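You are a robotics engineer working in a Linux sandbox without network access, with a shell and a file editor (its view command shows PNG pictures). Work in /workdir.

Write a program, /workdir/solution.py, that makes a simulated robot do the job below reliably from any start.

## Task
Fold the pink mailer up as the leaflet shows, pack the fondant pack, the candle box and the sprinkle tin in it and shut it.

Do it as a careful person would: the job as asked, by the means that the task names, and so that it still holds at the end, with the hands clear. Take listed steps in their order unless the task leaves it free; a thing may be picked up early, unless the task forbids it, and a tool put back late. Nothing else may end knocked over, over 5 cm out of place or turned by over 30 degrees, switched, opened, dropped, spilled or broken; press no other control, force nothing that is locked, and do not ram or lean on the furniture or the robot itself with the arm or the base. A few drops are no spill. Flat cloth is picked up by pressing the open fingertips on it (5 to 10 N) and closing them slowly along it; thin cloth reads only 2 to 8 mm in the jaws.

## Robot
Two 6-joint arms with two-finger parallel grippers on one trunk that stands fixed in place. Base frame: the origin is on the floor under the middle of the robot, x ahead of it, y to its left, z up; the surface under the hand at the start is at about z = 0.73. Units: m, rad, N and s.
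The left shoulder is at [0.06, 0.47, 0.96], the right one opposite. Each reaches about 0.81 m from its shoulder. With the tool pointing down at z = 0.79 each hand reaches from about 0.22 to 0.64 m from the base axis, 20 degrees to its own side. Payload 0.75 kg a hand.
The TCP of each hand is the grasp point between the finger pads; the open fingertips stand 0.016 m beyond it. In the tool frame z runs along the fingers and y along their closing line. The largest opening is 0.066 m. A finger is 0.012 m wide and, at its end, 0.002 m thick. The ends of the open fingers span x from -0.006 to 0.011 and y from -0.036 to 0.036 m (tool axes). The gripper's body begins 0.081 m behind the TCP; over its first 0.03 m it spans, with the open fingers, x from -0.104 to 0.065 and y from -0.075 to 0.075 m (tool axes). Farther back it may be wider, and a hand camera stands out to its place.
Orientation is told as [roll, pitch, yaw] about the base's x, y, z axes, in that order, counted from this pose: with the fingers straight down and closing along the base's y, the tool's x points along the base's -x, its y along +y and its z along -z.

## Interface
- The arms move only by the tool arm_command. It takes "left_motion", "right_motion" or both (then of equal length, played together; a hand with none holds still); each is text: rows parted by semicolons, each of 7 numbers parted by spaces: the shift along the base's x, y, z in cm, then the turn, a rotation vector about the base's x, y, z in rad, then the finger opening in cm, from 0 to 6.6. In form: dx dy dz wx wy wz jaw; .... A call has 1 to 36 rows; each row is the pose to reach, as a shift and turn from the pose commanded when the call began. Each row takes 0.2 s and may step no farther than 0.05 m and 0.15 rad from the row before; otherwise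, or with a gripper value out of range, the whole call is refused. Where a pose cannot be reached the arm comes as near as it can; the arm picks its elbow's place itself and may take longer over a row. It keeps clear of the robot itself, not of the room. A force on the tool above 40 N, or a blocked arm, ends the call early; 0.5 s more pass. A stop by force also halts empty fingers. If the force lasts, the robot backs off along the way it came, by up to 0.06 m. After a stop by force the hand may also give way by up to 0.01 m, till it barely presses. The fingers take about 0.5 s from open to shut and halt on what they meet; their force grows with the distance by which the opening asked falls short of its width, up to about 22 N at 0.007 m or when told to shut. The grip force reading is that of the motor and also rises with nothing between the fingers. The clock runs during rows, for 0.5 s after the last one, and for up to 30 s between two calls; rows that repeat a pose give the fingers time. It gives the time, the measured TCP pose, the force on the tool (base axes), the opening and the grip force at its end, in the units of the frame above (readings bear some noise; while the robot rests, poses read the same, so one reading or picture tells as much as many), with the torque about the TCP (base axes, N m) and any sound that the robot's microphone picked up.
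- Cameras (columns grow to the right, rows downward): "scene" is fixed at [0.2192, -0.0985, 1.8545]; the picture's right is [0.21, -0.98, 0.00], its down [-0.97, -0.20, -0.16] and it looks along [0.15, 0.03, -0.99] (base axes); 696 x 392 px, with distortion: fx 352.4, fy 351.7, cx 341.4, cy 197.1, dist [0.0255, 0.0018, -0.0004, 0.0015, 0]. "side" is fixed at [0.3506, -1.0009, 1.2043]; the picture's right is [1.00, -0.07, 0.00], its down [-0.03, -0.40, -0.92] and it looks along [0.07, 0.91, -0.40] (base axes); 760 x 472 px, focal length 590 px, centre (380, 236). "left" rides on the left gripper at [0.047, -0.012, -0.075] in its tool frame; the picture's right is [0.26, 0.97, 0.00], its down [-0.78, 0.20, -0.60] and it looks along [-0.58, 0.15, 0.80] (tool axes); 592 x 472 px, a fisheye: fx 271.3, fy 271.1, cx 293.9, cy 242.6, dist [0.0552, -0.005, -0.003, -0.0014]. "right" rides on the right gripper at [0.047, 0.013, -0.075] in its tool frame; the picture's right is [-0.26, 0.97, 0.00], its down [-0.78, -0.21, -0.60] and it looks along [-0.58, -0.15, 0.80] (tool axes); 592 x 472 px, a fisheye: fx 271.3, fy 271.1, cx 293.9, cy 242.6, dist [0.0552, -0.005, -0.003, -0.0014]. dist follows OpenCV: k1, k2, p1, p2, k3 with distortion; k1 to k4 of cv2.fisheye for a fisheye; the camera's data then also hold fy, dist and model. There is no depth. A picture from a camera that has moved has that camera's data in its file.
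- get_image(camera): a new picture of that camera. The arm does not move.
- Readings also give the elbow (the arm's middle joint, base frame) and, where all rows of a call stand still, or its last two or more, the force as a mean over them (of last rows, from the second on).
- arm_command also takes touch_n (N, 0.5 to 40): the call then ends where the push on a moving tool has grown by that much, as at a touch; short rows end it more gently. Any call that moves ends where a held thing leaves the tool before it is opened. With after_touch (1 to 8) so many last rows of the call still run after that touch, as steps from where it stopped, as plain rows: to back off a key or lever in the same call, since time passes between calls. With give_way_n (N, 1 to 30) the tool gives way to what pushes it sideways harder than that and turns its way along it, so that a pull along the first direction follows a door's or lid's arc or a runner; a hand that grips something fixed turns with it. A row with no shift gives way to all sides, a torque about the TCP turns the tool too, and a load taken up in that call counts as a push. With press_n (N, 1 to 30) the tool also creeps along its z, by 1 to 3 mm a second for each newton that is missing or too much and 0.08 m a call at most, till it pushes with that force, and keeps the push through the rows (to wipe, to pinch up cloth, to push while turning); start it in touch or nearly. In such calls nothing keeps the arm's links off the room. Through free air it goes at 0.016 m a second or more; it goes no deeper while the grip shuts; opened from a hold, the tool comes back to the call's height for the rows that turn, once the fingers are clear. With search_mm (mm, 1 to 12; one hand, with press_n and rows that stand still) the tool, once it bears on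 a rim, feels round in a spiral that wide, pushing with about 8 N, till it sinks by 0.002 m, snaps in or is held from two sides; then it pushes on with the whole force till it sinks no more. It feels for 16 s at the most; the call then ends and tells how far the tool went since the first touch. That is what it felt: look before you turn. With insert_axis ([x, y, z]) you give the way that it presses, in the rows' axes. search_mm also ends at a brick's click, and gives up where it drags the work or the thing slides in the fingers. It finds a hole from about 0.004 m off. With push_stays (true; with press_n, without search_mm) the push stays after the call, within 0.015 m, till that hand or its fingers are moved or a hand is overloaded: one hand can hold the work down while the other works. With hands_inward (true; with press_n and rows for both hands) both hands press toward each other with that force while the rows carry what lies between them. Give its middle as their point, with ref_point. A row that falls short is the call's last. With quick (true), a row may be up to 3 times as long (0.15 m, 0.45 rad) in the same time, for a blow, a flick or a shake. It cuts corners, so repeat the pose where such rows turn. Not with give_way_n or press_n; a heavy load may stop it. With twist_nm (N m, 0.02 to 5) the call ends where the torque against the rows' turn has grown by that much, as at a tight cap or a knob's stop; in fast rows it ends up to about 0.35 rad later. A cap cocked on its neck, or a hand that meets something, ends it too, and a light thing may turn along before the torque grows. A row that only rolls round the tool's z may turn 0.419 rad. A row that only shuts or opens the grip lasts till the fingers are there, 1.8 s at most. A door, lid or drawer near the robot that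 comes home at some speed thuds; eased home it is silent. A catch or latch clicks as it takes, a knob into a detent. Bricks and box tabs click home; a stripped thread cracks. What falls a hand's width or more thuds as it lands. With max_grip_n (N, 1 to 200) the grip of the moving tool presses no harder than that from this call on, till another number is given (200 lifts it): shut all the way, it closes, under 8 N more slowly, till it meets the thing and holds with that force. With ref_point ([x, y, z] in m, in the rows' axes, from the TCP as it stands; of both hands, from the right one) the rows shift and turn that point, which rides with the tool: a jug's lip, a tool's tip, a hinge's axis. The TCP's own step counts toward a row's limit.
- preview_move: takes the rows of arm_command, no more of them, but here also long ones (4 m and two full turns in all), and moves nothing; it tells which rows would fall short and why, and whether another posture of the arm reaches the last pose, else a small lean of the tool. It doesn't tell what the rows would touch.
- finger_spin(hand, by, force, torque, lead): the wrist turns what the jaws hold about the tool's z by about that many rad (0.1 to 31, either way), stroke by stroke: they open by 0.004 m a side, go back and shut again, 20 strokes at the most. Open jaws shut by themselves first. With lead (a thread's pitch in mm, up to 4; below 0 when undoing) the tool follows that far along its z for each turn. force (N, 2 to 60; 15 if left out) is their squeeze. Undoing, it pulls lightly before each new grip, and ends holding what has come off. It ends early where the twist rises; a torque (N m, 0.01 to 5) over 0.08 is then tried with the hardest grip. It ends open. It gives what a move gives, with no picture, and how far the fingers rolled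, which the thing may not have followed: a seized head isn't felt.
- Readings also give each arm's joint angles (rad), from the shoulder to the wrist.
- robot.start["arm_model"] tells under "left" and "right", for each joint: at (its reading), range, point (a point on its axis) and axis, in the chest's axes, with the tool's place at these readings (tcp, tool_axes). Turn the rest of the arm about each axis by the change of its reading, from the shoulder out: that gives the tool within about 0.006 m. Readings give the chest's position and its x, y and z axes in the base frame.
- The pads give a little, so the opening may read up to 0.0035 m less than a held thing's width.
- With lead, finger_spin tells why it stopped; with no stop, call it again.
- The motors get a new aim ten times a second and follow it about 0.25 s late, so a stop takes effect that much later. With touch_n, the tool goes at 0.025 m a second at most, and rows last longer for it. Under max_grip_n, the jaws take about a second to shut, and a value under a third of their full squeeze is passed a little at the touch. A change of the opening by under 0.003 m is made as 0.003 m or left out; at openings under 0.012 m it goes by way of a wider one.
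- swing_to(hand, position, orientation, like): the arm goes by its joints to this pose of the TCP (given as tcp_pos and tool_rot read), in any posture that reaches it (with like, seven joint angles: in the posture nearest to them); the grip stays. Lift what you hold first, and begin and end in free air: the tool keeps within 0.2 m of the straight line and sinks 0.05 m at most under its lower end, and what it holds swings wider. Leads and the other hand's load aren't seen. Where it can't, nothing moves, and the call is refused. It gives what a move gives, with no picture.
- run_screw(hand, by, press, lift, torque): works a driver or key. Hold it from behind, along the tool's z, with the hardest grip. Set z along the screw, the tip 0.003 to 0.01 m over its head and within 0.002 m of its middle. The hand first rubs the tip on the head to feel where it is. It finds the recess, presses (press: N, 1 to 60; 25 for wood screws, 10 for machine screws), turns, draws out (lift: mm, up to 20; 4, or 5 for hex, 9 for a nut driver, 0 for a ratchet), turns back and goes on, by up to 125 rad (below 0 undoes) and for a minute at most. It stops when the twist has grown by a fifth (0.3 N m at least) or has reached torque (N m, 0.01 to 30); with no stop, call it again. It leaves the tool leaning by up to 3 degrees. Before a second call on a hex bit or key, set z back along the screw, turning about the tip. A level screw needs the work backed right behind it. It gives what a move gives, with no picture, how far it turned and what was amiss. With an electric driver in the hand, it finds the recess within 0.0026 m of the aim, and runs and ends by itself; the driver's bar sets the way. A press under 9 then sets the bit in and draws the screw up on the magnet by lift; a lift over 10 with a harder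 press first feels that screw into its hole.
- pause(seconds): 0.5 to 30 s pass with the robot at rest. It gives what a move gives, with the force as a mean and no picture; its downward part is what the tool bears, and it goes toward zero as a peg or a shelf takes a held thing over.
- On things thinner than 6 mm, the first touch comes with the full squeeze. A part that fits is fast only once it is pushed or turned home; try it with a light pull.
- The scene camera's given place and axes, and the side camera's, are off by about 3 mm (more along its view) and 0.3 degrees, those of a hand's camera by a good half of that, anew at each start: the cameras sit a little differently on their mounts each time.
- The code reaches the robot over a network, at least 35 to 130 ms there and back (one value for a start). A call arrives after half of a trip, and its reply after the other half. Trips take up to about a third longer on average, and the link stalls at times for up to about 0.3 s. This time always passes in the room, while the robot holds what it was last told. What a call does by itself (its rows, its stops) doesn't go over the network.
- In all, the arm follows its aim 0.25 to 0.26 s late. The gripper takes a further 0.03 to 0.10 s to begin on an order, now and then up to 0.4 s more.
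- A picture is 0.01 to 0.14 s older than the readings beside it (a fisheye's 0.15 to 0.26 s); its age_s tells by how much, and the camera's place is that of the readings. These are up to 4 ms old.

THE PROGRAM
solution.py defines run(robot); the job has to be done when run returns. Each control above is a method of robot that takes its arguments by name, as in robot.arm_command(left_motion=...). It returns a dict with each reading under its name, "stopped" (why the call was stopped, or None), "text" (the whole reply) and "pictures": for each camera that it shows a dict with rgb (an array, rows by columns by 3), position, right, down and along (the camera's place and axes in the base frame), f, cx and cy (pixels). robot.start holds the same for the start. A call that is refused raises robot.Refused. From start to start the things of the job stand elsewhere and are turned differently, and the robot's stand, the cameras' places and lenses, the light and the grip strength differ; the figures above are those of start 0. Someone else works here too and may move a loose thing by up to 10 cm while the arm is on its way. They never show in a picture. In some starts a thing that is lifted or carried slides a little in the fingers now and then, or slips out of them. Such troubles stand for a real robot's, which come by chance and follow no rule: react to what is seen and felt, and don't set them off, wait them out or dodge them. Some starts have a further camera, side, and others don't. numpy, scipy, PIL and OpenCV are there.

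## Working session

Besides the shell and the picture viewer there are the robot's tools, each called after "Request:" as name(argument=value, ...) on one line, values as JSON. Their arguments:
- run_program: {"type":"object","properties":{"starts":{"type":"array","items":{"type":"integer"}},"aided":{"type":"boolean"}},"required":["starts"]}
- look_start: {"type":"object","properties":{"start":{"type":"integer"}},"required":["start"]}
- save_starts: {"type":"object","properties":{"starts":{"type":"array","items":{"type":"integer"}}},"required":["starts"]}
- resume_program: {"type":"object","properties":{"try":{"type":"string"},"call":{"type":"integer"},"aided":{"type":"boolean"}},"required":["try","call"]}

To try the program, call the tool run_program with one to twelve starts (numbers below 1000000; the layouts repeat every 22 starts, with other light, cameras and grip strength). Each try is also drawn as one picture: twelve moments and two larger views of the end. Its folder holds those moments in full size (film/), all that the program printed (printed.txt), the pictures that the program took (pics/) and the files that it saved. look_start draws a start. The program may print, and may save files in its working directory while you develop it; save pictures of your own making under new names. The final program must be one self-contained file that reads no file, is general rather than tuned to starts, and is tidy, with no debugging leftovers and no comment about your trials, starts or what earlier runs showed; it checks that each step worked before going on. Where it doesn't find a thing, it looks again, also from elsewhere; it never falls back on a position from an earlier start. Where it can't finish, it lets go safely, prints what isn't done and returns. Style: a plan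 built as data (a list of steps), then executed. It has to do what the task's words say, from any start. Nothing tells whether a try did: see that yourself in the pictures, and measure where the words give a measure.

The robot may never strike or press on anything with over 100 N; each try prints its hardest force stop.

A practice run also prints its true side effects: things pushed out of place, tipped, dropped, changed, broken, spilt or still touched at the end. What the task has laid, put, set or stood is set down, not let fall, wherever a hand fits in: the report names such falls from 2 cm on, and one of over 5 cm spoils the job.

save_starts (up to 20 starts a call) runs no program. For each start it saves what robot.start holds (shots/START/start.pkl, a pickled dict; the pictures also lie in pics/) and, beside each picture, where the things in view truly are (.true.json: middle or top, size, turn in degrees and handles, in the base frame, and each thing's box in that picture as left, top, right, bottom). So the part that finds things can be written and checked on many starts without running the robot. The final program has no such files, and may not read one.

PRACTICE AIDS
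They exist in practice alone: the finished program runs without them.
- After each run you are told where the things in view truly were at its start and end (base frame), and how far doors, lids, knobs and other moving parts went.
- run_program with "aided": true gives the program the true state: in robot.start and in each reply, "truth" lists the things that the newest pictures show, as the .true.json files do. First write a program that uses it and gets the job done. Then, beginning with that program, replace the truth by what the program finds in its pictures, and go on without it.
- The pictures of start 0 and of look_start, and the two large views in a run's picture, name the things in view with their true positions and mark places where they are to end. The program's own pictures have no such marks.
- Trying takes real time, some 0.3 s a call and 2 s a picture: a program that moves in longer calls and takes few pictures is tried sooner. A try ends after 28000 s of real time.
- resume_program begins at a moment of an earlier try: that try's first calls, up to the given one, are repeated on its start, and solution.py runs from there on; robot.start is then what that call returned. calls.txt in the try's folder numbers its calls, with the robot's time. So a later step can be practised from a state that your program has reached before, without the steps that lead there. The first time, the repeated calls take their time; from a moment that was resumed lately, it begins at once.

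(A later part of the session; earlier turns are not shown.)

```bash
cd /workdir && sed -n 1,380p src/p4.py
```

```text
# ---------------------------------------------------------------- the job

SIDES = {'left': 1, 'right': -1}
ENDS = {'back': 1, 'front': -1}
PARKED = {'left': pose(vec(0.27, 0.22, 0.93), W, -U, OPEN), 'right': pose(vec(0.27, -0.5, 0.93), W, -U, OPEN)}
LOOKOUTS = [pose(vec(x, y, 1.0), W, -U, OPEN) for x, y in ((0.33, 0.22), (0.33, 0.05), (0.42, 0.3), (0.28, -0.02))]
EAR_STROKES = {         # the hand's azimuth, tilt and roll, the tip's height and its gap to the ear, at 0, 60 and 148 degrees
    'right back ear': ((11, 0, -11), (52, 55, 62), (225, 212, 176), (0.02, 0.022, 0.027), (0.007, 0.003, 0.004)),
    'left back ear': ((8, 11, -14), (54, 51, 60), (220, 207, 182), (0.013, 0.017, 0.024), (0.008, 0.003, 0.005)),
    'right front ear': ((8, 8, 0), (40, 40, 42), (25, 10, -5), (0.015, 0.022, 0.028), (0.007, 0.003, 0.004)),
    'left front ear': ((8, 8, 0), (40, 40, 42), (25, 10, -5), (0.015, 0.022, 0.028), (0.007, 0.003, 0.004))}
WALL_STATES = [         # the angles of a side wall's three creases, from flat to rolled over
    (0, 0, 15), (15, 0, 15), (30, 0, 15), (44, 0, 17), (32, 25, 18), (46, 25, 18), (48, 48, 21), (55, 55, 45), (60, 55, 65),
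    (75, 60, 85), (90, 76, 104)]
SWIVELS = {             # the edge to push, the way to push it and the point that the blank then turns about
    'left': (vec(0.27, -0.078, 0), V, vec(-0.044, 0, 0)), 'right': (vec(0.056, -0.215, 0), -U, vec(0.06, 0.105, 0))}


def ramp(x, *knots):
    """Linear interpolation through (x, value) knots."""
    return np.interp(x, *zip(*knots))


def wall_creases(side):
    return [side + panel for panel in (' outer', ' top', ' inner')]


def require(condition, trouble, kind=Failed):
    if not condition:
        raise kind(trouble)


class Job:
    """What the robot can do to the mailer and the goods. Poses are in the mailer's frame; a place is x, y and yaw."""

    def __init__(self, robot):
        self.rig = Rig(robot)
        self.tracker = self.rig.tracker
        self.holding = None                     # the hold that keeps the mailer still
        self.at_work = ['back']                 # the creases that were last worked on
        self.board = None
        self.goods = {}                         # where each good was last seen
        self.packed = {}                        # from where to where each packed good lies along v, and its top
        self.carried = None                     # the hand, the good in it and the pose that it was taken in

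    @property
    def place(self):
        return self.tracker.x[[0, 1, 3]]

    def placed(self, p, place=None):
        x, y, yaw = self.place if place is None else place
        rot = turn(W, yaw)
        return Pose(vec(x, y, TABLE) + rot @ p.tip, rot @ p.rot, p.jaw, rot @ p.push)

    def local(self, p):
        x, y, yaw = self.place
        rot = turn(W, -yaw)
        return Pose(rot @ (p.tip - vec(x, y, TABLE)), rot @ p.rot, p.jaw, rot @ p.push)

    def spot(self, panel, u, v, w=0.0, folds=None):
        """Where a point of the flat blank is with the creases as they are, or as given."""
        x = self.tracker.x.copy()
        x[:6] = 0, 0, HALF, 0, 0, 0
        for name, degrees in (folds or {}).items():
            x[BLANK.index[name]] = degrees * DEG
        rots, shifts, _ = BLANK.place(x)
        k = BLANK.names.index(panel)
        return rots[k] @ vec(u, v, w) + shifts[k]

    def go(self, hand, *poses, **options):
        self.rig.move(hand, [self.placed(p) for p in poses], **options)

    def travel(self, hand, *poses):
        for p in poses:
            self.rig.travel(hand, self.placed(p))

    def shift(self, hand, by, **options):
        """Lets off any push and moves by so much."""
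        p = self.local(self.rig.goal(hand))._replace(push=ZERO)
        self.go(hand, p, moved(p, by), **options)

    def park(self, *hands):
        for hand in hands:
            if apart(self.rig.goal(hand), PARKED[hand])[0] > 0.02:
                self.rig.travel(hand, PARKED[hand])

    def wait(self, seconds):
        self.rig.call('pause', seconds=seconds)

    def back_out(self, hand):
        """Lets go of anything and draws the hand back along its fingers."""
        arm = self.rig.arms[hand]
        arm.rest_on_readings()
        with suppress(Failed):
            self.rig.anchor(hand, 0.002)
        if self.carried and hand == self.carried[0]:
            self.put_back()
        p = self.rig.goal(hand)._replace(jaw=max(arm.gap, 0.028))
        if p.tip[2] < 0.92:
            self.rig.move(hand, [p] * 3 + [moved(p, 0.02 * W - 0.075 * p.rot[:, 2])], pace=0.015, max_grip_n=200)

    def withdraw(self):
        """Takes both hands away from wherever they are, the one that holds the mailer last."""
        hands = sorted(HANDS, key=lambda hand: self.holding is not None and hand == self.holding.hand)
        self.holding = None
        for hand in hands * 3:
            with suppress(Failed):
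                if apart(self.rig.where(hand), PARKED[hand])[0] > 0.03:
                    with suppress(Failed):
                        self.back_out(hand)
                    self.park(hand)
                    self.rig.anchor(hand, 0.002)

    def recover(self):
        """After trouble, takes the hands away and sees anew where the mailer is and how it is folded."""
        self.withdraw()
        self.find_mailer()
        for panels in (['back'], self.at_work):
            states = WALL_STATES if len(panels) > 1 else np.arange(0, 105, 13)[:, None]
            self.tracker.loosen(0.005, 3)
            self.measure(panels, [[self.tracker.angle(panel) for panel in panels], *states])

    # ------------------------------------------------------------ looking

    def find_mailer(self, swing=45):
        """Finds the mailer afresh, with the hands parked."""
        views = [self.rig.view(camera) for camera in ('scene', *HANDS)]
        for lookout in (None, *LOOKOUTS):
            if lookout:
                self.rig.travel('left', lookout)
                views[:2] = self.rig.view('scene'), self.rig.view('left')
            self.tracker.search(views[0], swing)
            fit = self.tracker.update(views[0])
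            if fit.hits > max(40, fit.misses):
                self.tracker.update(*views[1:])
                return
        raise Failed('the mailer is not to be seen')

    def look(self, *cameras):
        """Takes in new pictures. If they fit badly, the mailer is sought anew, and has to be about where it was."""
        def search():
            self.tracker.search(scene)
            self.tracker.update(scene)

        views, before, state = [self.rig.view(camera) for camera in cameras], self.place, (self.tracker.x, self.tracker.cov)
        fit = self.tracker.update(*views)
        if fit.misses > max(fit.hits, 20):
            self.tracker.x, self.tracker.cov = state
            scene = self.rig.view('scene')
            self.tracker.choose([scene, *views], [lambda: None, search])
            require(np.all(abs(self.place - before) < (0.015, 0.015, 6 * DEG)), 'the mailer is not where it was')
            fit = self.tracker.update(*views)
            require(not self.holding or fit.misses < max(2 * fit.hits, 20), 'the mailer is not folded as it should be')
        return fit

    def bending(self, *panels):
        """Notes that creases are about to be worked on, and gives their angles."""
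        self.at_work = panels
        return vec(*map(self.tracker.angle, panels))

    def measure(self, panels, states):
        """Looks how far creases are bent, which may be about as in any of the states, the likeliest first."""
        def assume(state):
            for panel, degrees in zip(panels, state):
                self.tracker.expect(panel, degrees, 5)

        self.tracker.choose([self.rig.view(camera) for camera in (*HANDS, 'scene')], [partial(assume, state) for state in states])
        return vec(*map(self.tracker.angle, panels))

    def check(self, panel, expected, enough, kind=Missed):
        """Measures a crease that should have come to rest at about the expected angle, and sees that it is bent enough."""
        degrees, = self.measure([panel], np.r_[expected, np.arange(expected + 12, 0, -12)][:, None])
        require(degrees > enough, 'the %s crease is at only %.0f degrees' % (panel, degrees), kind)

    def measure_wall(self, side, expected):
        return self.measure(wall_creases(side), [expected, *WALL_STATES])

    def support(self, x, y):
        """The height of what a good rests on at a point outside the mailer."""
        if self.board is None:
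            return TABLE + BOARD[2]
        offset = turn(W, -self.board[2])[:2, :2] @ (vec(x, y) - self.board[:2])
        return TABLE + BOARD[2] * np.all(abs(offset) < BOARD[:2])

    def sight(self, view, name):
        place = self.tracker.sight(view, GOODS[name], TABLE + BOARD[2] + GOODS_HEIGHT)
        return None if place is None else self.tracker.sight(view, GOODS[name], self.support(*place[:2]) + GOODS_HEIGHT)

    def find_goods(self, *names):
        missing = list(names)
        for lookout in (None, *LOOKOUTS):
            if lookout:
                self.rig.travel('left', lookout)
            for camera in ('scene', 'left', 'right'):
                view = self.rig.view(camera)
                seen = {name: self.sight(view, name) for name in missing}
                self.goods.update({name: place for name, place in seen.items() if place is not None})
                missing = [name for name in missing if seen[name] is None]
                if not missing:
                    return self.note_obstacles()
        raise Failed('the %s is not to be seen' % missing[0])

    def note_obstacles(self, held=None):
        self.rig.obstacles = [block(vec(x, y, TABLE), (GOODS[name].length / 2, GOODS[name].width / 2, 0.026), yaw)
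                              for name, (x, y, yaw) in self.goods.items() if name not in self.packed and name != held]

    def survey(self):
        """Finds the mailer, the goods and the board that they lie on in a row."""
        self.withdraw()
        for hand in HANDS:
            self.tracker.calibrate(self.rig.view(hand))
        self.find_mailer(180)
        self.find_goods(*GOODS)
        row = np.array(list(self.goods.values()))[:, :2]
        across = np.linalg.svd(row - row.mean(0))[2][1]
        self.board = vec(*row.mean(0), math.atan2(across[1], across[0]))

    # ------------------------------------------------------------ holding the mailer

    def press_on(self, hand, point, wrist, eye, jaw, force, brace=ZERO):
        """Pins the mailer to the table under the fingertips. brace is a level push against the other hand's to come."""
        touch = pose(point + 0.005 * math.sqrt(1 - wrist[2] ** 2) * W, wrist, eye, jaw)
        self.travel(hand, moved(touch, 0.05 * (W + wrist)))
        self.look(hand)
        self.go(hand, moved(touch, 0.014 * W), free=True, stay=1)
        self.go(hand, touch, touch._replace(push=-force * W), touch._replace(push=brace - force * W), pace=0.008)
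        self.tracker.loosen(0.002, 0.7)

    def let_go(self, hand):
        self.shift(hand, 0.05 * (W - self.local(self.rig.goal(hand)).rot[:, 2]))

    def hold_flap(self, hand, u, v, tilt, azimuth=15, brace=0):
        towards = turn(W, azimuth * DEG - self.place[2] / 2) @ V
        self.press_on(hand, vec(u, v, 2 * HALF), lean(towards, tilt), towards, 0.05, 17, brace * U)

    def hold_finished_wall(self, hand):
        self.press_on(hand, vec(-0.024, -0.082, 0.072), lean(-V, 36), -V, 0.036, 15)

    def hold_ridge(self, hand):
        """Leans on the side wall next to the hand, from outside, so that the lid and its flaps pass."""
        out = SIDES[hand] * V
        self.press_on(hand, vec(-0.018, 0.0885 * out[1], 0.0745), lean(out, 66), W, 0.05, 16)

    def hold_back_wall(self, hand):
        """Pinches the back wall by its left corner, sets it upright and presses it to the table."""
        def astride(v, w):
            return moved(grip, vec(w / math.tan(self.tracker.angle('back') * DEG), v, w) - grip.tip * (0, 1, 1))._replace(jaw=OPEN)

        grip = pose(vec(0.058, 0.078, 0.066), lean(V, 78), -W)
        self.travel(hand, astride(0.165, 0.086))
        self.look(hand)
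        self.go(hand, astride(0.165, 0.086), astride(0.078, 0.066), pace=0.02, stay=1, free=True)
        self.go(hand, grip._replace(jaw=0.012), grip, pace=0.004, stay=3)
        self.go(hand, grip._replace(push=-7 * W), stay=1)
        self.tracker.loosen(0.004, 3)
        self.check('back', 90, 83, Failed)

    def let_go_of_back_wall(self, hand):
        grip = self.local(self.rig.goal(hand))._replace(push=ZERO)
        self.go(hand, grip, grip._replace(jaw=0.04), stay=2)
        self.shift(hand, 0.08 * V + 0.03 * W, pace=0.02)
        if self.tracker.angle('right outer') < 80:
            self.tracker.expect('back', 78, 5)

    # ------------------------------------------------------------ moving the mailer

    def slide(self, path, force, place):
        """Slides the right hand's fingertips along a level path, pressing down, which should bring the blank to a place."""
        self.rig.move('right', path, pace=0.008, stay=1, press_n=force, insert_axis=[0, 0, -1])
        self.tracker.x[[0, 1, 3]] = place
        self.let_go('right')
        self.rig.anchor('right')
        self.park('right')
        self.find_mailer()

    def drag(self, x, y):
        """Drags the blank under the fingertips, without turning it."""
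        place, (u, eye) = vec(x, y, self.place[2]), (0.095, -U) if self.tracker.angle('back') < 5 else (-0.008, U)
        self.press_on('right', vec(u, 0, 2 * HALF), lean(-U, 7), eye, 0.03, 4)
        held, way = self.rig.goal('right'), np.r_[place[:2] - self.place[:2], 0]
        self.slide([moved(held, f * way)._replace(push=held.push + 5 * unit(way)) for f in np.linspace(0, 1, 9)], 6, place)

    def swivel(self, place):
        """Turns the flat blank to a place by pushing one of its edges along the table."""
        def swung(point, angle):
            return pivot + turn(W, angle) @ (point - pivot)

        edge, way, pivot = SWIVELS['left' if place[2] > self.place[2] else 'right']
        start = place[:2] + ((turn(W, place[2]) - turn(W, self.place[2])) @ pivot)[:2]
        if np.linalg.norm(self.place[:2] - start) > 0.025:
            self.drag(*start)
        by, eye = place[2] - self.place[2], turn(W, -self.place[2]) @ -U
        self.press_on('right', edge - 0.016 * way, W, eye, 0, 2)
        path = [self.placed(pose(swung(edge - 0.004 * way, angle), W, eye, 0, -2 * W)) for angle in np.linspace(0, by, 9)]
        self.slide(path, 2, vec(*self.placed(pose(swung(ZERO, by), W, eye)).tip[:2], place[2]))

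    def carry(self, place):
        """Slides the box to a place by its front wall. It turns mostly where it is farthest from the goods."""
        def path(grip):
            shares = [(f * f if place[1] > start[1] else f * (2 - f), f) for f in np.linspace(0, 1, 13)]
            return [self.placed(moved(grip, lift * W), start + (g, g, f) * (place - start)) for g, f in shares]

        def roll(grip):
            q = chain.posture(path(grip)[0].tip - path(grip)[0].rot @ TIP, path(grip)[0].rot)
            rolls = []
            for p in path(grip) if q is not None else ():
                q = chain.inverse(p.tip - p.rot @ TIP, p.rot, q)
                rolls.append(abs(q[5]))
            return max(rolls, default=np.inf)

        start, chain = self.place, self.rig.arms['right'].chain
        lift = 0.006 if self.tracker.angle('right outer') > 80 else 0.003
        grip = min((pose(self.spot('front', -0.107, 0.025), lean(-U, 5), eye) for eye in (V, -V)), key=roll)
        self.travel('right', moved(grip, 0.06 * W)._replace(jaw=0.03))
        self.look('right')
        self.go('right', grip._replace(jaw=0.03), stay=1, free=True)
        self.go('right', grip, stay=2)
        self.rig.move('right', path(grip), pace=0.015, stay=2)
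        self.tracker.x[[0, 1, 3]] = place
        self.tracker.loosen(0.006, 4)
        self.tracker.expect('front', 86, 3)
        self.go('right', grip, grip._replace(jaw=0.03), stay=2)
        self.shift('right', 0.08 * W, stay=1)
        self.look('right', 'scene')

    # ------------------------------------------------------------ front and back wall

    def raise_edge(self, panel, u, v, aside, at, push, to):
        """Raises a panel by pushing one fingertip against its edge, towards the crease, and rising with it.

        The finger comes down by aside from the edge. at(point, degrees) is its pose, push(degrees) its force.
        """
        def step(degrees, share=1.0, lift=0.0):
            edge = self.spot(panel, u, v, -HALF, {panel: degrees})
            inward = unit(np.cross(np.cross(hinge - edge, axis), -axis))
            p = at(edge, degrees)
            force = share * push(degrees) * inward + lift * np.cross(inward, axis)
            return self.tag(p._replace(tip=p.tip + depth * p.rot[:, 2], push=force), **{panel: degrees})

        _, hinge, axis, _ = BLANK.panels[panel]
        now = max(*self.bending(panel), 0)
        depth = np.clip(self.spot(panel, u, v, -HALF)[2], 0, 0.007)
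        met = step(now, 0)
        start, beside = moved(met, aside), moved(met, -0.003 * unit(step(now).push * (1, 1, 0)))
        self.travel('right', moved(start, 0.07 * W))
        self.look('right')
        self.go('right', moved(start, (0.012 + depth) * W), free=True, stay=2)
        self.look('right')
        if depth < 0.007:
            self.go('right', start, start._replace(push=-7 * W), pace=0.004, stay=2)
            self.tracker.touch(self.rig.arms['right'], TIP + (at(ZERO, now).tip @ -met.rot), TABLE)
        self.go('right', moved(start, 0.006 * W), moved(beside, 0.006 * W), pace=0.004, stay=1, free=True)
        self.rig.trim('right')
        self.go('right', beside._replace(push=-3 * W * (depth < 0.007)), pace=0.002, stay=2)
        self.go('right', step(now, 0.5, -1), pace=0.002, stay=1)
        self.go('right', step(now, 1, -1), stay=2)
        self.go('right', *(step(d, 1, min(3, (d - now) / 4)) for d in np.arange(now + 4, to + 2, 4)), pace=0.0035)
        self.wait(6)
        self.go('right', step(0.8 * to, 0.8, 2), step(0.67 * to, 0.6, 1), step(0.55 * to, 0.3), pace=0.004)
        self.shift('right', 0.25 * aside + 0.03 * W, pace=0.01)
        self.tracker.loosen(0.005, 1.5)

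    def lift_back_wall(self):
        """Lifts the wall by the top edge of its ear, from the gap between the ear and the wing."""
        def at(point, degrees):
            tilt, jaw = ramp(degrees, (25, 10), (65, -8)), ramp(degrees, (25, OPEN), (65, 0.045))
            return pose(point, lean(outward, tilt), np.cross(outward, W), jaw, finger=outward)

        outward = turn(W, -8 * DEG) @ U
        self.raise_edge('back', 0.1295, 0.103, vec(0.006, 0.013, 0), at, lambda d: ramp(d, (15, 15), (45, 10), (75, 6)), 62)
        self.tracker.loosen(0, 0, ('lid', 'left wing', 'left back ear'), 4)
        self.shift('right', vec(-0.01, -0.06, 0.06), stay=2)
        self.check('back', 24, 17)

    def crease_back_wall(self):
        """Folds the wall, by its lid, far enough over that it springs back to upright."""
        def at(degrees, clear=0.0):
            folds = {'back': degrees, 'lid': 0, 'tuck': 0}
```

```bash
cd /workdir && sed -n 380,744p src/p4.py; cat src/dev.py
```

```text
            folds = {'back': degrees, 'lid': 0, 'tuck': 0}
            if degrees <= 105:
                point = self.spot('tuck', 0.314, 0.02, 0, folds) + vec(0.011 + clear, 0, -0.02)
            else:
                point = self.spot('tuck', ramp(degrees, (108, 0.294), (128, 0.19), (140, 0.16)), 0.02, -0.005 - clear, folds)
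            wrist = unit(lean(-U - V, ramp(degrees, (35, 27), (80, 0))) + ramp(degrees, (95, 0), (125, 0.35), (160, 0)) * U)
            return self.tag(pose(point, wrist, -U, 0, (clear == 0) * ramp(degrees, (120, 0), (140, -3)) * W), back=degrees)

        now = self.bending('back')[0] + 0.7 * self.tracker.angle('lid')
        first = at(now, 0.02)
        self.travel('right', moved(first, 0.05 * W))
        self.go('right', first, *(at(d) for d in np.linspace(now, 141, 20)), pace=0.02)
        self.wait(8)
        self.go('right', *(at(d, 0.015) for d in np.linspace(141, 72, 12)), pace=0.03)
        self.tracker.loosen(0.003, 1.5, ('lid', 'tuck'), 4)
        self.shift('right', 0.05 * W, stay=1)
        self.check('back', 78, 66)

    def lift_front_wall(self):
        def at(point, degrees):
            return pose(point, lean(-U, ramp(degrees, (20, 7), (80, 12))), V, ramp(degrees, (25, OPEN), (70, 0.02)), finger=-U)

        self.raise_edge('front', -0.132, 0.075, -0.007 * U, at, lambda d: ramp(d, (15, 13), (45, 9), (75, 6)), 80)
        self.shift('right', vec(0.01, -0.06, 0.03), stay=2)
        self.check('front', 42, 30)

    def crease_front_wall(self):
        def at(degrees, clear=0.0):
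            if degrees <= 100:
                point = self.spot('front', -0.132, 0.035, 0, {'front': degrees}) + vec(-0.008 - clear, 0, -0.013)
            else:
                point = self.spot('front', -0.119, 0.035, -0.004 - clear, {'front': degrees})
            push = (clear == 0) * ramp(degrees, (120, 0), (140, -3)) * W
            return self.tag(pose(point, lean(-U, ramp(degrees, (60, 3), (130, 26))), -V, 0, push), front=degrees)

        now, = self.bending('front')
        first = at(now, 0.008)
        self.travel('right', first._replace(tip=first.tip * (1, 1, 0) + 0.12 * W))
        self.look('right')
        self.go('right', first, *(at(d) for d in np.linspace(now, 146, 11)), pace=0.012)
        self.wait(8)
        self.go('right', *(at(d, 0.008) for d in np.linspace(146, 80, 6)), pace=0.012)
        self.tracker.loosen(0.003, 1.5)
        self.shift('right', 0.07 * W, stay=1)
        self.check('front', 85, 75)

    # ------------------------------------------------------------ ears and side walls

    def crease_ear(self, side, end):
        """Pushes an ear round, far enough that it springs back to square."""
        def at(degrees, clear=0.0):
            azimuth, tilt, roll, height, gap = (np.interp(degrees, (0, 60, 148), row) for row in EAR_STROKES[ear])
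            out = turn(W, -s * t * azimuth * DEG) @ (s * V)
            folds = {ear: degrees, end: wall + loose * (clear == 0) * ramp(degrees, (0, 0), (25, 5), (70, 2), (148, -14))}
            point, beyond = (self.spot(ear, t * (0.059 + height), s * 0.135, w, folds) for w in (-HALF - gap - clear, 1))
            eye = turn(lean(out, tilt), -s * roll * DEG) @ np.cross(out, s * W)
            return self.tag(pose(point, lean(out, tilt), eye, 0, (clear == 0) * 2.5 * unit(beyond - point)), **folds)

        s, t, ear, wall = SIDES[side], ENDS[end], '%s %s ear' % (side, end), self.tracker.angle(end)
        now, loose = self.bending(ear)[0], side == 'right' and wall > 68
        start = at(now, 0.012)
        self.travel('right', moved(start, -0.05 * start.rot[:, 2]))
        self.look('right')
        self.go('right', start, *(at(d) for d in np.linspace(now, 152, 12)), pace=0.01)
        self.wait(8)
        wall -= 14 * loose
        self.go('right', *(at(d, 0.006) for d in np.linspace(152, 70, 6)), pace=0.012)
        self.tracker.expect(end, wall, 2 + 4 * loose)
        self.tracker.loosen(0.003, 1.5, ('lid', side + ' wing'), 3)
        self.shift('right', -0.06 * at(70).rot[:, 2], stay=2)
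        self.check(ear, 93, 80)

    def lift_inner_wall(self, side):
        def at(point, degrees):
            return pose(point, lean(out, ramp(degrees, (20, 7), (80, 15))), U, ramp(degrees, (25, OPEN), (70, 0.02)), finger=out)

        out, inner = SIDES[side] * V, side + ' inner'
        self.raise_edge(inner, -0.005, 0.2445 * out[1], 0.007 * out, at, lambda d: ramp(d, (15, 10), (45, 7), (75, 5)), 55)
        self.tracker.loosen(0, 0, (side + ' top', side + ' outer'), 2)
        self.shift('right', 0.03 * out + 0.03 * W, stay=2)
        self.check(inner, 17, 8)

    def raise_outer_wall(self, side):
        """Lifts the flap's far edge, gets under it and swings the whole flap up."""
        def at(degrees, clear=0.0):
            folds = {outer: degrees, inner: bent + 8 * (clear == 0)}
            slope = max(degrees + top + bent, 65)
            point = self.spot(inner, -0.01, 0.2445 * out[1], -HALF, folds) - 0.016 * lean(out, 90 - slope) + (0.002 + clear) * out
            point[2] = max(point[2], 0.005)
            return self.tag(pose(point, lean(out - 0.3 * U, ramp(degrees, (20, 44), (60, 30))), U), **folds)

        out, outer, inner = SIDES[side] * V, side + ' outer', side + ' inner'
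        now, top, bent = self.bending(*wall_creases(side))
        first = at(now, 0.015)
        self.travel('right', moved(first, 0.05 * W))
        self.look('right')
        self.go('right', first, free=True, stay=1)
        self.go('right', *(at(d) for d in np.linspace(now, 88, 10)), pace=0.01)
        self.wait(6)
        self.go('right', *(at(d, 0.008) for d in np.linspace(88, 45, 5)), pace=0.015)
        self.tracker.loosen(0.003, 1.5)
        self.shift('right', 0.055 * out, stay=2)
        require(self.measure_wall(side, (44, top, bent + 2))[0] > 33, 'the %s wall did not come up' % outer, Missed)

    def on_inner_wall(self, side, angles, reach, tilt, jaw, push=ZERO, clear=0.0):
        """The pose with the inside fingertip so far down the inner wall, for the angles of its three creases."""
        out, folds = SIDES[side] * V, dict(zip(wall_creases(side), angles))
        point = self.spot(side + ' inner', -0.018, (0.173 + reach) * out[1], -HALF - 0.002 - clear, folds)
        return self.tag(pose(point, lean(out, tilt), U, jaw, push[0] * out + push[1] * W, -out), **folds)

    def crease_wall_top(self, side):
        """Bends the stiff crease at the top of the outer wall, pressing just beyond it."""
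        def at(angles, push=ZERO, clear=0.0):
            return self.on_inner_wall(side, angles, 0.012, 30, 0, push, clear)

        now = self.bending(*wall_creases(side))
        first = at(now, clear=0.02)
        self.travel('right', moved(first, 0.06 * SIDES[side] * V))
        self.look('right')
        self.go('right', first, free=True, stay=1)
        self.rig.trim('right')
        self.go('right', *(at((d, now[1] + 5, now[2] + 5), (-1.5, 0)) for d in np.linspace(now[0], 89, 6)), pace=0.006)
        self.go('right', at((89, 20, 30), (-4, -3)), at((89, 45, 32), (-3, -6)), pace=0.002, stay=1)
        self.probe()
        self.go('right', at((88, 80, 34), (0, -9)), pace=0.002, stay=1)
        self.wait(8)
        self.go('right', at((88, 70, 30)), at((80, 50, 22), clear=0.004), at((50, 40, 20), clear=0.015), pace=0.005)
        self.tracker.loosen(0.003, 1.5)
        self.shift('right', 0.04 * SIDES[side] * V + 0.02 * W, stay=2)
        require(self.measure_wall(side, (48, 48, 21))[1:].sum() > 52, 'the top of the %s wall is not bent' % side, Missed)

    def roll_wall_over(self, side):
        """Pushes the inner wall over with one finger, squeezes it to the outer one and presses its tabs home."""
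        def at(angles, clear=0.0):
            reach, tilt, jaw = (np.interp(sum(angles), (182, 207, 225, 270), row) for row in
                                ((0.047, 0.051, 0.057, 0.057), (30, 24, 12, 0), (OPEN, OPEN, 0.057, 0.046)))
            return self.on_inner_wall(side, angles, reach, tilt, jaw, ZERO, clear)

        out, clicks = SIDES[side] * V, self.rig.clicks
        now = self.bending(*wall_creases(side))
        first = at(now, 0.015)
        self.travel('right', moved(first, -ramp(now.sum(), (160, 0.025), (240, 0.08)) * first.rot[:, 2]))
        self.look('right')
        rising = [(d, now[1] + 5, now[2] + 5) for d in np.linspace(now[0], 87, 4)] if now[1:].sum() < 110 else []
        self.go('right', first, *map(at, rising), pace=0.012)
        pinch = pose(vec(-0.018, 0.09 * out[1], 0.017), W, U)
        rolling = [a for a in ((87, 70, 25), (87, 78, 42), (88, 82, 55)) if sum(a[1:]) > now[1:].sum() + 10]
        self.go('right', *map(at, rolling), moved(pinch, -0.012 * out - 0.002 * W)._replace(jaw=0.042), pace=0.006)
        self.go('right', moved(pinch, -0.005 * out)._replace(jaw=0.024), moved(pinch, 0.004 * W), stay=2, pace=0.002)
        self.probe()
        low = moved(pinch, -0.004 * W)
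        self.go('right', pinch, low._replace(push=-16 * W), stay=3)
        self.probe()
        self.go('right', low, stay=1)
        ridge = pose(self.local(self.rig.where('right')).tip * (1, 1, 0) + 0.077 * W - 0.0015 * out, W, U, 0.004)
        above = moved(ridge, 0.018 * W)
        self.go('right', low._replace(jaw=0.03), stay=3)
        self.go('right', above._replace(jaw=0.03), stay=1, free=True)
        if self.rig.clicks < clicks + 2:
            self.go('right', above, moved(ridge, 0.007 * W), pace=0.004, stay=2)
            self.rig.trim('right')
            self.go('right', ridge, ridge._replace(push=-22 * W), pace=0.004, stay=3)
            self.probe()
            self.go('right', ridge, above)
        self.shift('right', vec(-0.025, 0, 0.03), stay=1)
        self.tracker.loosen(0.003, 1.5)
        self.wait(2)
        require(self.measure_wall(side, (90, 84, 96)).sum() > 235, 'the %s wall sprang open again' % side, Missed)
        require(self.rig.clicks > clicks, 'the tabs of the %s wall did not click home' % side, Missed)
        for panel, degrees in ((' outer', 90), (' top', 86), (' inner', 94), (' front ear', 90), (' back ear', 90)):
            self.tracker.expect(side + panel, degrees, 1.5)
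        self.tracker.expect('front', 88, 2)
        self.tracker.expect('back', 90, 1)

    # ------------------------------------------------------------ the goods

    def grips(self, name):
        """The ways to take a good by its long sides, with the hand leaning along it: the hand, its grip and the pose above."""
        good, (x, y, yaw) = GOODS[name], self.goods[name]
        tip = vec(x, y, self.support(x, y) + 0.0025)
        for hand in HANDS:
            shoulder = self.rig.arms[hand].chain.points[1] - tip
            angles = yaw + vec(0, 180, 8, -8, 188, 172) * DEG
            if good.length == good.width:
                angles = math.atan2(shoulder[1], shoulder[0]) + vec(35, -35, 15, -15, 80, -80) * DEG
            for angle in angles:
                grip = pose(tip, lean(turn(W, angle) @ U, good.lean), W, OPEN)
                yield hand, grip, moved(grip, 0.06 * W - 0.01 * grip.rot[:, 2])

    def pick(self, name):
        """Takes a good up, following it if it is moved on the way."""
        rig = self.rig
        for _ in range(5):
            hand, grip, above = rig.easiest(self.grips(name))
            self.park(other(hand))
            rig.travel(hand, above)
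            expected, seen = self.goods[name], self.sight(rig.view(hand), name)
            if seen is None:
                self.park(hand)
                self.find_goods(name)
                continue
            self.goods[name] = seen
            self.note_obstacles()
            if np.linalg.norm(seen[:2] - expected[:2]) < 0.015:
                break
        else:
            raise Failed('the %s does not stay where it is seen' % name)
        grip = min((p for h, p, _ in self.grips(name) if h == hand), key=lambda p: apart(p, grip)[1])
        rig.move(hand, [moved(grip, 0.028 * W)], pace=0.015, stay=2, free=True)
        seen = self.sight(rig.view(hand), name)
        require(seen is None or np.linalg.norm(seen[:2] - grip.tip[:2]) < 0.007, 'the %s has been moved' % name)
        rig.move(hand, [grip, grip._replace(push=-3 * W)], pace=0.008, stay=2)
        rise = rig.where(hand).tip[2] - grip.tip[2]
        require(rise < 0.011, 'a finger came down on the %s' % name)
        grip = moved(grip, (rise + 0.003) * W)
        rig.move(hand, [grip], stay=1)
        rig.move(hand, [grip._replace(jaw=0)], stay=6, max_grip_n=4.5)
        self.probe(hand)
        along = grip.rot.T @ unit(grip.rot[:, 2] * (1, 1, 0))
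        rig.arms[hand].load = np.array([(*(TIP + k * (GOODS[name].length - 0.03) / 2 * along), 0.018) for k in (-1, 0, 1)])
        self.carried = hand, name, grip._replace(jaw=0)
        self.note_obstacles(name)
        rig.move(hand, [moved(rig.goal(hand), 0.05 * W)], pace=0.015)
        require(self.has_load(), 'the %s is not in the hand' % name)

    def has_load(self):
        hand, name, _ = self.carried
        return abs(self.rig.arms[hand].gap - GOODS[name].width) < 0.008

    def set_down(self, down):
        """Lowers the carried good from above till it rests, lets go and rises again."""
        hand, name, _ = self.carried
        above, free = self.rig.goal(hand), down._replace(jaw=GOODS[name].width + 0.006)
        self.rig.move(hand, [moved(down, 0.045 * W), moved(down, 0.012 * W)], pace=0.015, stay=1, free=True)
        self.rig.move(hand, [down._replace(push=-1.5 * W)], pace=0.004, stay=2)
        self.probe(hand)
        self.rig.move(hand, [free], stay=3, max_grip_n=200)
        self.carried, self.rig.arms[hand].load = None, np.zeros((0, 4))
        self.rig.move(hand, [moved(free, 0.03 * W), above._replace(jaw=OPEN)], pace=0.015, stay=2)

    def put_back(self):
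        """Returns the carried good to where it was taken, unless it has been lost."""
        hand, _, grip = self.carried
        if self.has_load():
            self.rig.move(hand, [moved(self.rig.goal(hand), 0.03 * W)], pace=0.015)
            self.rig.travel(hand, moved(grip, 0.06 * W))
            self.set_down(grip)
        else:
            self.rig.move(hand, [self.rig.goal(hand)._replace(jaw=0.03)], stay=1, max_grip_n=200)
            self.carried, self.rig.arms[hand].load = None, np.zeros((0, 4))

    def free_spot(self, good):
        """The v and w where a good can rest in the box: on the floor clear of the lid's wings, or else on the others."""
        reach = good.width / 2 + 0.011
        for v in (-0.031, 0.031, -0.039, 0.039, -0.047, 0.047):
            if all(v + reach < low or v - reach > high for low, high, _ in self.packed.values()):
                return v, 2 * HALF
        lows, highs, tops = zip(*self.packed.values())
        return (min(lows) + max(highs)) / 2, max(tops)

    def shows_in_box(self, name, camera, rest):
        """Whether a good shows in the box, resting at that height. If so, it is noted as packed."""
        top = rest + GOODS_HEIGHT
        points = (self.tracker.patch(self.rig.view(camera), GOODS[name], TABLE + top) - self.place[:2]) @ turn(W, self.place[2])[:2, :2]
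        inside = points[np.all(abs(points) < (0.059, 0.087), 1)]
        if len(inside) > max(40, 0.7 * np.sum(np.linalg.norm(points, axis=1) < 0.15)):
            self.packed[name] = *np.percentile(inside[:, 1], (1, 99)), top
            self.note_obstacles()
        return name in self.packed

    def pack(self, name):
        good = GOODS[name]
        v, rest = self.free_spot(good)
        self.park(*HANDS)
        if self.shows_in_box(name, 'scene', rest):
            return
        self.find_goods(name)
        self.pick(name)
        hand = self.carried[0]
        down = pose(vec(min(0.018, 0.0485 - good.length / 2), v, rest + 0.0055), lean(-U, good.lean), W)
        self.travel(hand, moved(down, (0.1 - down.tip[2]) * W - 0.012 * U))
        require(self.has_load(), 'the %s slipped out of the hand' % name)
        self.look(hand)
        self.set_down(self.placed(down))
        self.tracker.loosen(0.002, 1)
        self.look(hand)
        require(self.shows_in_box(name, hand, rest), 'the %s does not show in the box' % name)

    # ------------------------------------------------------------ the lid

    def crease_tuck(self, hand):
        """Pinches the tuck flap by its side and swings it over."""
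        def at(degrees, jaw=0.0, depth=0.018):
            point, beyond = (self.spot('tuck', 0.2467 + r, (0.078 - depth) * out[1], 0, {'tuck': degrees}) for r in (0.046, 1))
            return self.tag(pose(point, out, beyond - point, jaw), tuck=degrees)

        out, now = SIDES[hand] * V, self.bending('tuck')[0]
        self.travel(hand, at(now, 0.03, -0.04))
        self.look(hand)
        self.go(hand, at(now, 0.03), pace=0.02, stay=1, free=True)
        self.go(hand, at(now), stay=2)
        self.go(hand, *(at(d) for d in np.linspace(now, 140, 15)), pace=0.008)
        self.wait(8)
        self.go(hand, *(at(d) for d in np.linspace(140, 80, 7)), pace=0.012)
        self.go(hand, at(80, 0.025), stay=2)
        self.go(hand, at(80, 0.025, -0.05), pace=0.02, stay=1)
        self.tracker.loosen(0.003, 1.5, ('lid', hand + ' wing'), 4)
        self.check('tuck', 77, 62)

    def crease_wing(self, hand):
        """Pushes the wing next to the hand round, far enough that it springs back to square."""
        def at(degrees, clear=0.0):
            folds = {wing: degrees, 'lid': lid + (clear == 0) * ramp(degrees, (0, 0), (25, 5), (90, 0), (150, -5))}
            point, beyond = (self.spot(wing, 0.174, 0.127 * s, w, folds) for w in (-HALF - 0.003 - clear, 1))
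            wrist = lean(turn(W, s * ramp(degrees, (0, -18), (60, 0), (150, 24)) * DEG) @ (s * V), 72)
            return self.tag(pose(point, wrist, W, 0, (clear == 0) * 2.5 * unit(beyond - point)), **folds)

        s, wing = SIDES[hand], hand + ' wing'
        now, lid = self.bending(wing)[0], self.tracker.angle('lid')
        start, to = at(now, 0.012), 156 if now < 70 else 164
        self.travel(hand, moved(start, -0.05 * start.rot[:, 2]))
        self.look(hand)
        self.go(hand, start, *(at(d) for d in np.linspace(now, to, 12)), pace=0.01)
        self.wait(8)
        self.go(hand, *(at(d, 0.006) for d in np.linspace(to, 75, 6)), pace=0.012)
        self.tracker.loosen(0.003, 1.5, ['lid'], 4)
        self.shift(hand, 0.05 * s * V, stay=2)
        self.check(wing, 94, 84)

    def shut_lid(self):
        """Brings the lid down under one finger, while the other bends the tuck flap in to pass the front wall."""
        def at(lid, tuck, behind, ahead, clear=0.0):
            folds = {'lid': lid, 'tuck': tuck}
            back = self.spot('lid', 0.2467 - behind, -0.03, -HALF - clear, folds)
            front = self.spot('tuck', 0.2467 + ahead, -0.03, -HALF - clear, folds)
            return self.tag(pose((back + front) / 2, np.cross(back - front, V), -V, np.linalg.norm(back - front)), **folds)

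        def on_lid(lid, behind, push):
            point = self.spot('lid', 0.2467 - behind, -0.03, -HALF, {'lid': lid})
            return self.tag(pose(point, W, -V, OPEN, -push * W, U), lid=lid, tuck=ramp(lid, (60, 105), (90, 90)))

        lid, tuck = self.bending('lid')[0], self.tracker.angle('tuck')
        first = at(lid, tuck, 0.022, 0.04, 0.007)
        self.travel('right', moved(first, -0.05 * first.rot[:, 2]))
        self.look('right')
        self.go('right', first, free=True, stay=1)
        self.rig.trim('right')
        self.go('right', *(at(ramp(f, (0, lid), (1, 48)), ramp(f, (.2, tuck), (.9, 119)), ramp(f, (.2, .022), (.9, .034)),
                              ramp(f, (.2, .04), (.9, .034))) for f in np.linspace(0, 1, 9)), pace=0.006, stay=1)
        self.probe()
        self.go('right', at(56, 119, 0.036, 0.033), at(68, 114, 0.038, 0.03), pace=0.004, stay=1)
        self.probe()
        self.go('right', on_lid(70, 0.038, 2), on_lid(80, 0.036, 3), on_lid(90, 0.035, 4), pace=0.004, stay=1)
        self.go('right', on_lid(90, 0.035, 12), stay=2)
        self.wait(6)
        self.shift('right', 0.13 * W, pace=0.015, stay=1)
        self.wait(3)
        self.tracker.expect('tuck', 88, 8)
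        self.check('lid', 90, 86)

    def probe(self, *_):
        pass

    def tag(self, p, **folds):
        return p


# ---------------------------------------------------------------- dev harness
import pickle, os, traceback
np.set_printoptions(precision=1, suppress=True, linewidth=200)
LOG = open('log.txt', 'w')
def log(*a): print(*a, file=LOG, flush=True)
TRUE = {'front': 'front wall', 'back': 'back wall', 'lid': 'lid', 'tuck': 'tuck flap'}
for _s in HANDS: TRUE.update({_s + ' front ear': _s + ' front ear', _s + ' back ear': _s + ' back ear', _s + ' wing': _s + ' lid wing', _s + ' outer': _s + ' outer wall', _s + ' top': _s + ' wall top', _s + ' inner': _s + ' inner wall'})
def short(n): return ''.join(w[0] for w in n.split()) if ' ' in n else n
SEEN = set()
HOLDS = [None] + [s.hold for s in PLAN]
class DevRig(Rig):
    n = 0; verbose = False; time = 0
    def call(s, control, **a):
        r = Rig.call(s, control, **a); s.n += 1; s.time = r.get('time_s') or s.time
        if control == 'get_image':
            for t in r.get('truth', []): s.T[t['name'].replace('pink mailer ', '')] = t; s.fresh.add(t['name'].replace('pink mailer ', ''))
        elif 'left_ft_force' in r:
            s.trace.append(dict(n=s.n, control=control, time=s.time, x=s.tracker.x.copy(), **{h: dict(q=a.q, aim=a.aim, push=a.push, force=a.force, gap=a.gap, grip=a.squeeze) for h, a in s.arms.items()}))
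            f = max(np.linalg.norm(r[h + '_ft_force']) for h in HANDS)
            if f > 37 and f > getattr(s, 'top', 0) + 2: log('   FORCE', s.n, [np.array(r[h + '_ft_force']).round() for h in HANDS]); s.top = f
        for l in r.get('text', '').split('\n'):
            k = l.split(':')[0].strip()
            if l.strip() and not k.startswith(('left_', 'right_', 'left joints', 'right joints', 'time_s', 'chest', 'truth', 'stops so far')) and l[:25] not in SEEN and control != 'get_image':
                if not l.startswith(('ok', 'done', 'moved')): log('   TEXT', s.n, l[:160])
                if not any(w in l.lower() for w in ('click', 'thud', 'sound', 'heard', 'stop')): SEEN.add(l[:25])
        return r
    def view(s, camera):
        v = Rig.view(s, camera); arm = s.arms.get(camera)
        s.saved.append(dict(n=s.n, camera=camera, picture={**v.picture, 'rgb': cv2.imencode('.png', v.rgb)[1]}, arm=arm and dict(q=arm.q, tcp=arm.tcp, rot=arm.rot, gap=arm.gap), x=s.tracker.x.copy(), cov=s.tracker.cov.copy(), T={k: t for k, t in s.T.items() if k in s.fresh}))
        return v
class Dev(Job):
    watch = ()
    def __init__(s, robot, state=None):
        if isinstance(state, (list, tuple)):
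            def when(p): return [float(l.split()[1]) for l in open('/workdir/runs/' + p.split('/')[0] + '/calls.txt') if l.split()[0] == p.split('/s')[1][:-4]][0]
            state = min(state, key=lambda p: abs(when(p) - robot.start['time_s'])); log('from', state)
        s.source = state
        if state:
            S = pickle.load(open('/workdir/runs/' + state, 'rb')); robot.start['arm_model'] = S['model']; robot.start.setdefault('chest position', S['chest'])
            for k, v in S['read'].items(): robot.start.setdefault(k, v)
        Job.__init__(s, robot); r = s.rig; r.__class__ = DevRig; r.T = {}; r.fresh = set(); r.saved = []; r.trace = []; s.start = robot.start; s.boss = DevForeman(s); s.said = {}
        if state:
            s.tracker.x[:], s.tracker.cov = S['x'], S['cov']; r.n = S['n']; r.T = S['T']; s.__dict__.update(S['job']); s.holding = HOLDS[S.get('holding', 0)]; s.boss.stand = S.get('stand'); s.note_obstacles(); s.said = {}
            for h in HANDS: r.arms[h].__dict__.update(S['arms'][h]); r.arms[h].order = Pose(*r.arms[h].order)
    def mark(s, name):
        r = s.rig
        pickle.dump(dict(model=s.start['arm_model'], chest=s.start['chest position'], read={k: v for k, v in s.start.items() if k.startswith(('left_', 'right_'))}, x=s.tracker.x, cov=s.tracker.cov, n=r.n, T=r.T,
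                         job={k: v for k, v in s.__dict__.items() if k not in ('rig', 'tracker', 'start', 'boss', 'holding', 'source')}, holding=HOLDS.index(s.holding), stand=s.boss.stand,
                         arms={h: {k: tuple(v) if k == 'order' else v for k, v in a.__dict__.items() if k not in ('tracker', 'chain')} for h, a in r.arms.items()}), open('s%d.pkl' % r.n, 'wb'))
        log('== s%d t=%.0f' % (r.n, r.time), name); r.top = 0
    def truth(s, pics=('side',), tag=''):
        r = s.rig; r.fresh = set()
        if not r.T: return
        for c in pics:
            try: r.call('get_image', camera=c)
            except Failed: r.call('get_image', camera='scene')
        out = []; m = r.T.get('pink mailer')
        def say(k, v, tol, text):
            if k in r.fresh and np.abs(np.subtract(v, s.said.get(k, 0))).max() > tol: out.append(text); s.said[k] = v
        if m: say('pink mailer', [*m['centre'][:2], m['yaw'] / 500, m['tilt'] / 100], .003, '(%.3f %.3f %d%s)' % (*m['centre'][:2], m['yaw'] + 90, ' tilt %d' % m['tilt'] if m['tilt'] else ''))
        for n, t in TRUE.items():
            if t in r.T: say(t, r.T[t]['now'], 3.5, '%s=%.0f' % (short(n), r.T[t]['now']))
        for n in (*GOODS, 'goods board'):
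            if n in r.T and m:
                c = np.array(r.T[n]['centre']); l = turn(W, -(m['yaw'] + 90) * DEG) @ (c - (*m['centre'][:2], TABLE)); inside = abs(l[0]) < .06 and abs(l[1]) < .095
                s.said.setdefault(n, c)
                say(n, c, .003, '%s %s%s yaw %d tilt %d' % (n[:4], 'IN' * int(inside), ((l if inside else c) * 1000).round(), r.T[n].get('yaw', 0) - (m['yaw'] + 90) * inside, r.T[n].get('tilt', 0)))
        if out: log('   TRUE' + tag, ' '.join(out))
    def compare(s, what, fit=None):
        r = s.rig; m = r.T.get('pink mailer'); x = s.tracker.x; e = ''
        if m and 'pink mailer' in r.fresh:
            d = np.r_[(x[:2] - m['centre'][:2]) * 1000, (x[3] / DEG - m['yaw'] + 90) % 360 - 180]
            e = (str(d) if abs(d).max() > 11 or abs(d[2]) > 4 else '') + ' ' + ' '.join('%s %.0f/%.0f' % (short(n), s.tracker.angle(n), r.T[t]['now']) for n, t in TRUE.items() if t in r.fresh and (abs(s.tracker.angle(n) - r.T[t]['now']) > (11 if n.endswith('ear') else 6) and not (n.split()[-1] in ('top', 'inner', 'ear') and r.T[n.split()[0] + ' wall top']['now'] > 70) or n in s.watch))
        if e.strip() or fit and (fit.hits < 1.5 * fit.misses or fit.hits < 20): log('   %s@%d' % (what, r.n), '%d/%d' % fit if fit else '', e)
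    def look(s, *cameras):
        s.rig.fresh = set(); fit = Job.look(s, *cameras); s.compare('look ' + '+'.join(c[0] for c in cameras), fit); return fit
    def measure(s, panels, *a):
        s.rig.fresh = set(); got = Job.measure(s, panels, *a); w = s.watch; s.watch = (*w, *panels); s.compare('measure'); s.watch = w
        if not s.rig.T: log('   measure', *('%s %.0f' % (short(p), s.tracker.angle(p)) for p in panels))
        return got
    def find_mailer(s, *a):
        s.rig.fresh = set(); Job.find_mailer(s, *a); s.compare('find')
    def sight(s, view, name):
        p = Job.sight(s, view, name); t = s.rig.T.get(name)
        if s.board is not None: log('   sight', name[:4], view.camera[0], None if p is None else (np.r_[(p[:2] - t['centre'][:2]) * 1000, (p[2] / DEG - t.get('yaw', 0) + 90) % 180 - 90] if t else (p * (1000, 1000, 1 / DEG)).round()))
        return p
    split = 0
    def go(s, hand, *poses, **o):
        if s.split and len(poses) > s.split:
            for k in range(0, len(poses), s.split): Job.go(s, hand, *poses[k:k + s.split], **o); s.show(hand); s.truth(('side', 'scene', hand), '@part')
            return
        Job.go(s, hand, *poses, **o)
        if s.rig.verbose and (np.any(poses[-1].push) or o.get('pace', 1) < .015): s.show(hand)
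    def show(s, hand):
        w, g = s.local(s.rig.where(hand)), s.local(s.rig.goal(hand)); a = s.rig.arms[hand]
        log('   ', hand[0], (w.tip * 1000).round(0), 'err', (w.tip - g.tip) * 1000, 'F', (turn(W, -s.tracker.x[3]) @ a.force).round(0), 'gap %.1f' % (a.gap * 1000), 'grip', a.squeeze)
    def wait(s, t):
        Job.wait(s, t); s.truth(tag='@wait')
    def probe(s, hand='right'):
        s.truth(tag='@probe')
        if s.rig.verbose: s.show(hand)
    def drag(s, *a): log('   drag', (np.array(a) * 1000).round()); Job.drag(s, *a); s.truth(())
    def swivel(s, a): log('   swivel'); Job.swivel(s, a); s.truth()
    def carry(s, p): log('   carry', (p * (1000, 1000, 1 / DEG)).round()); Job.carry(s, p); s.truth()
class Stop(Exception): pass
class DevForeman(Foreman):
    fails = 0; most = 99
    def do(s, step):
        j = s.job; j.mark('%d %s' % (PLAN.index(step), step.name))
        try: Foreman.do(s, step)
        except (Failed, j.rig.robot.Refused) as e:
            log('   FAILED@%d' % j.rig.n, str(e)[:200], [f.name + ':%d' % f.lineno for f in traceback.extract_tb(e.__traceback__)[2:-1] if f.name not in ('go', 'move', 'call')][-3:]); j.truth(('side', 'scene')); s.fails += 1
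            if s.fails > s.most: raise Stop()
            raise
        j.truth()
def run(robot):
    j = Dev(robot, STATE)
    try: script(j); j.mark('end')
    except Stop: log('STOP')
    except Failed as e: log('FAILED', e, traceback.format_exc().split('\n')[-6:-2:2])
    except Exception: log(traceback.format_exc()[-900:])
    finally: pickle.dump(j.rig.saved, open('views.pkl', 'wb')); pickle.dump(j.rig.trace, open('trace.pkl', 'wb'))
```

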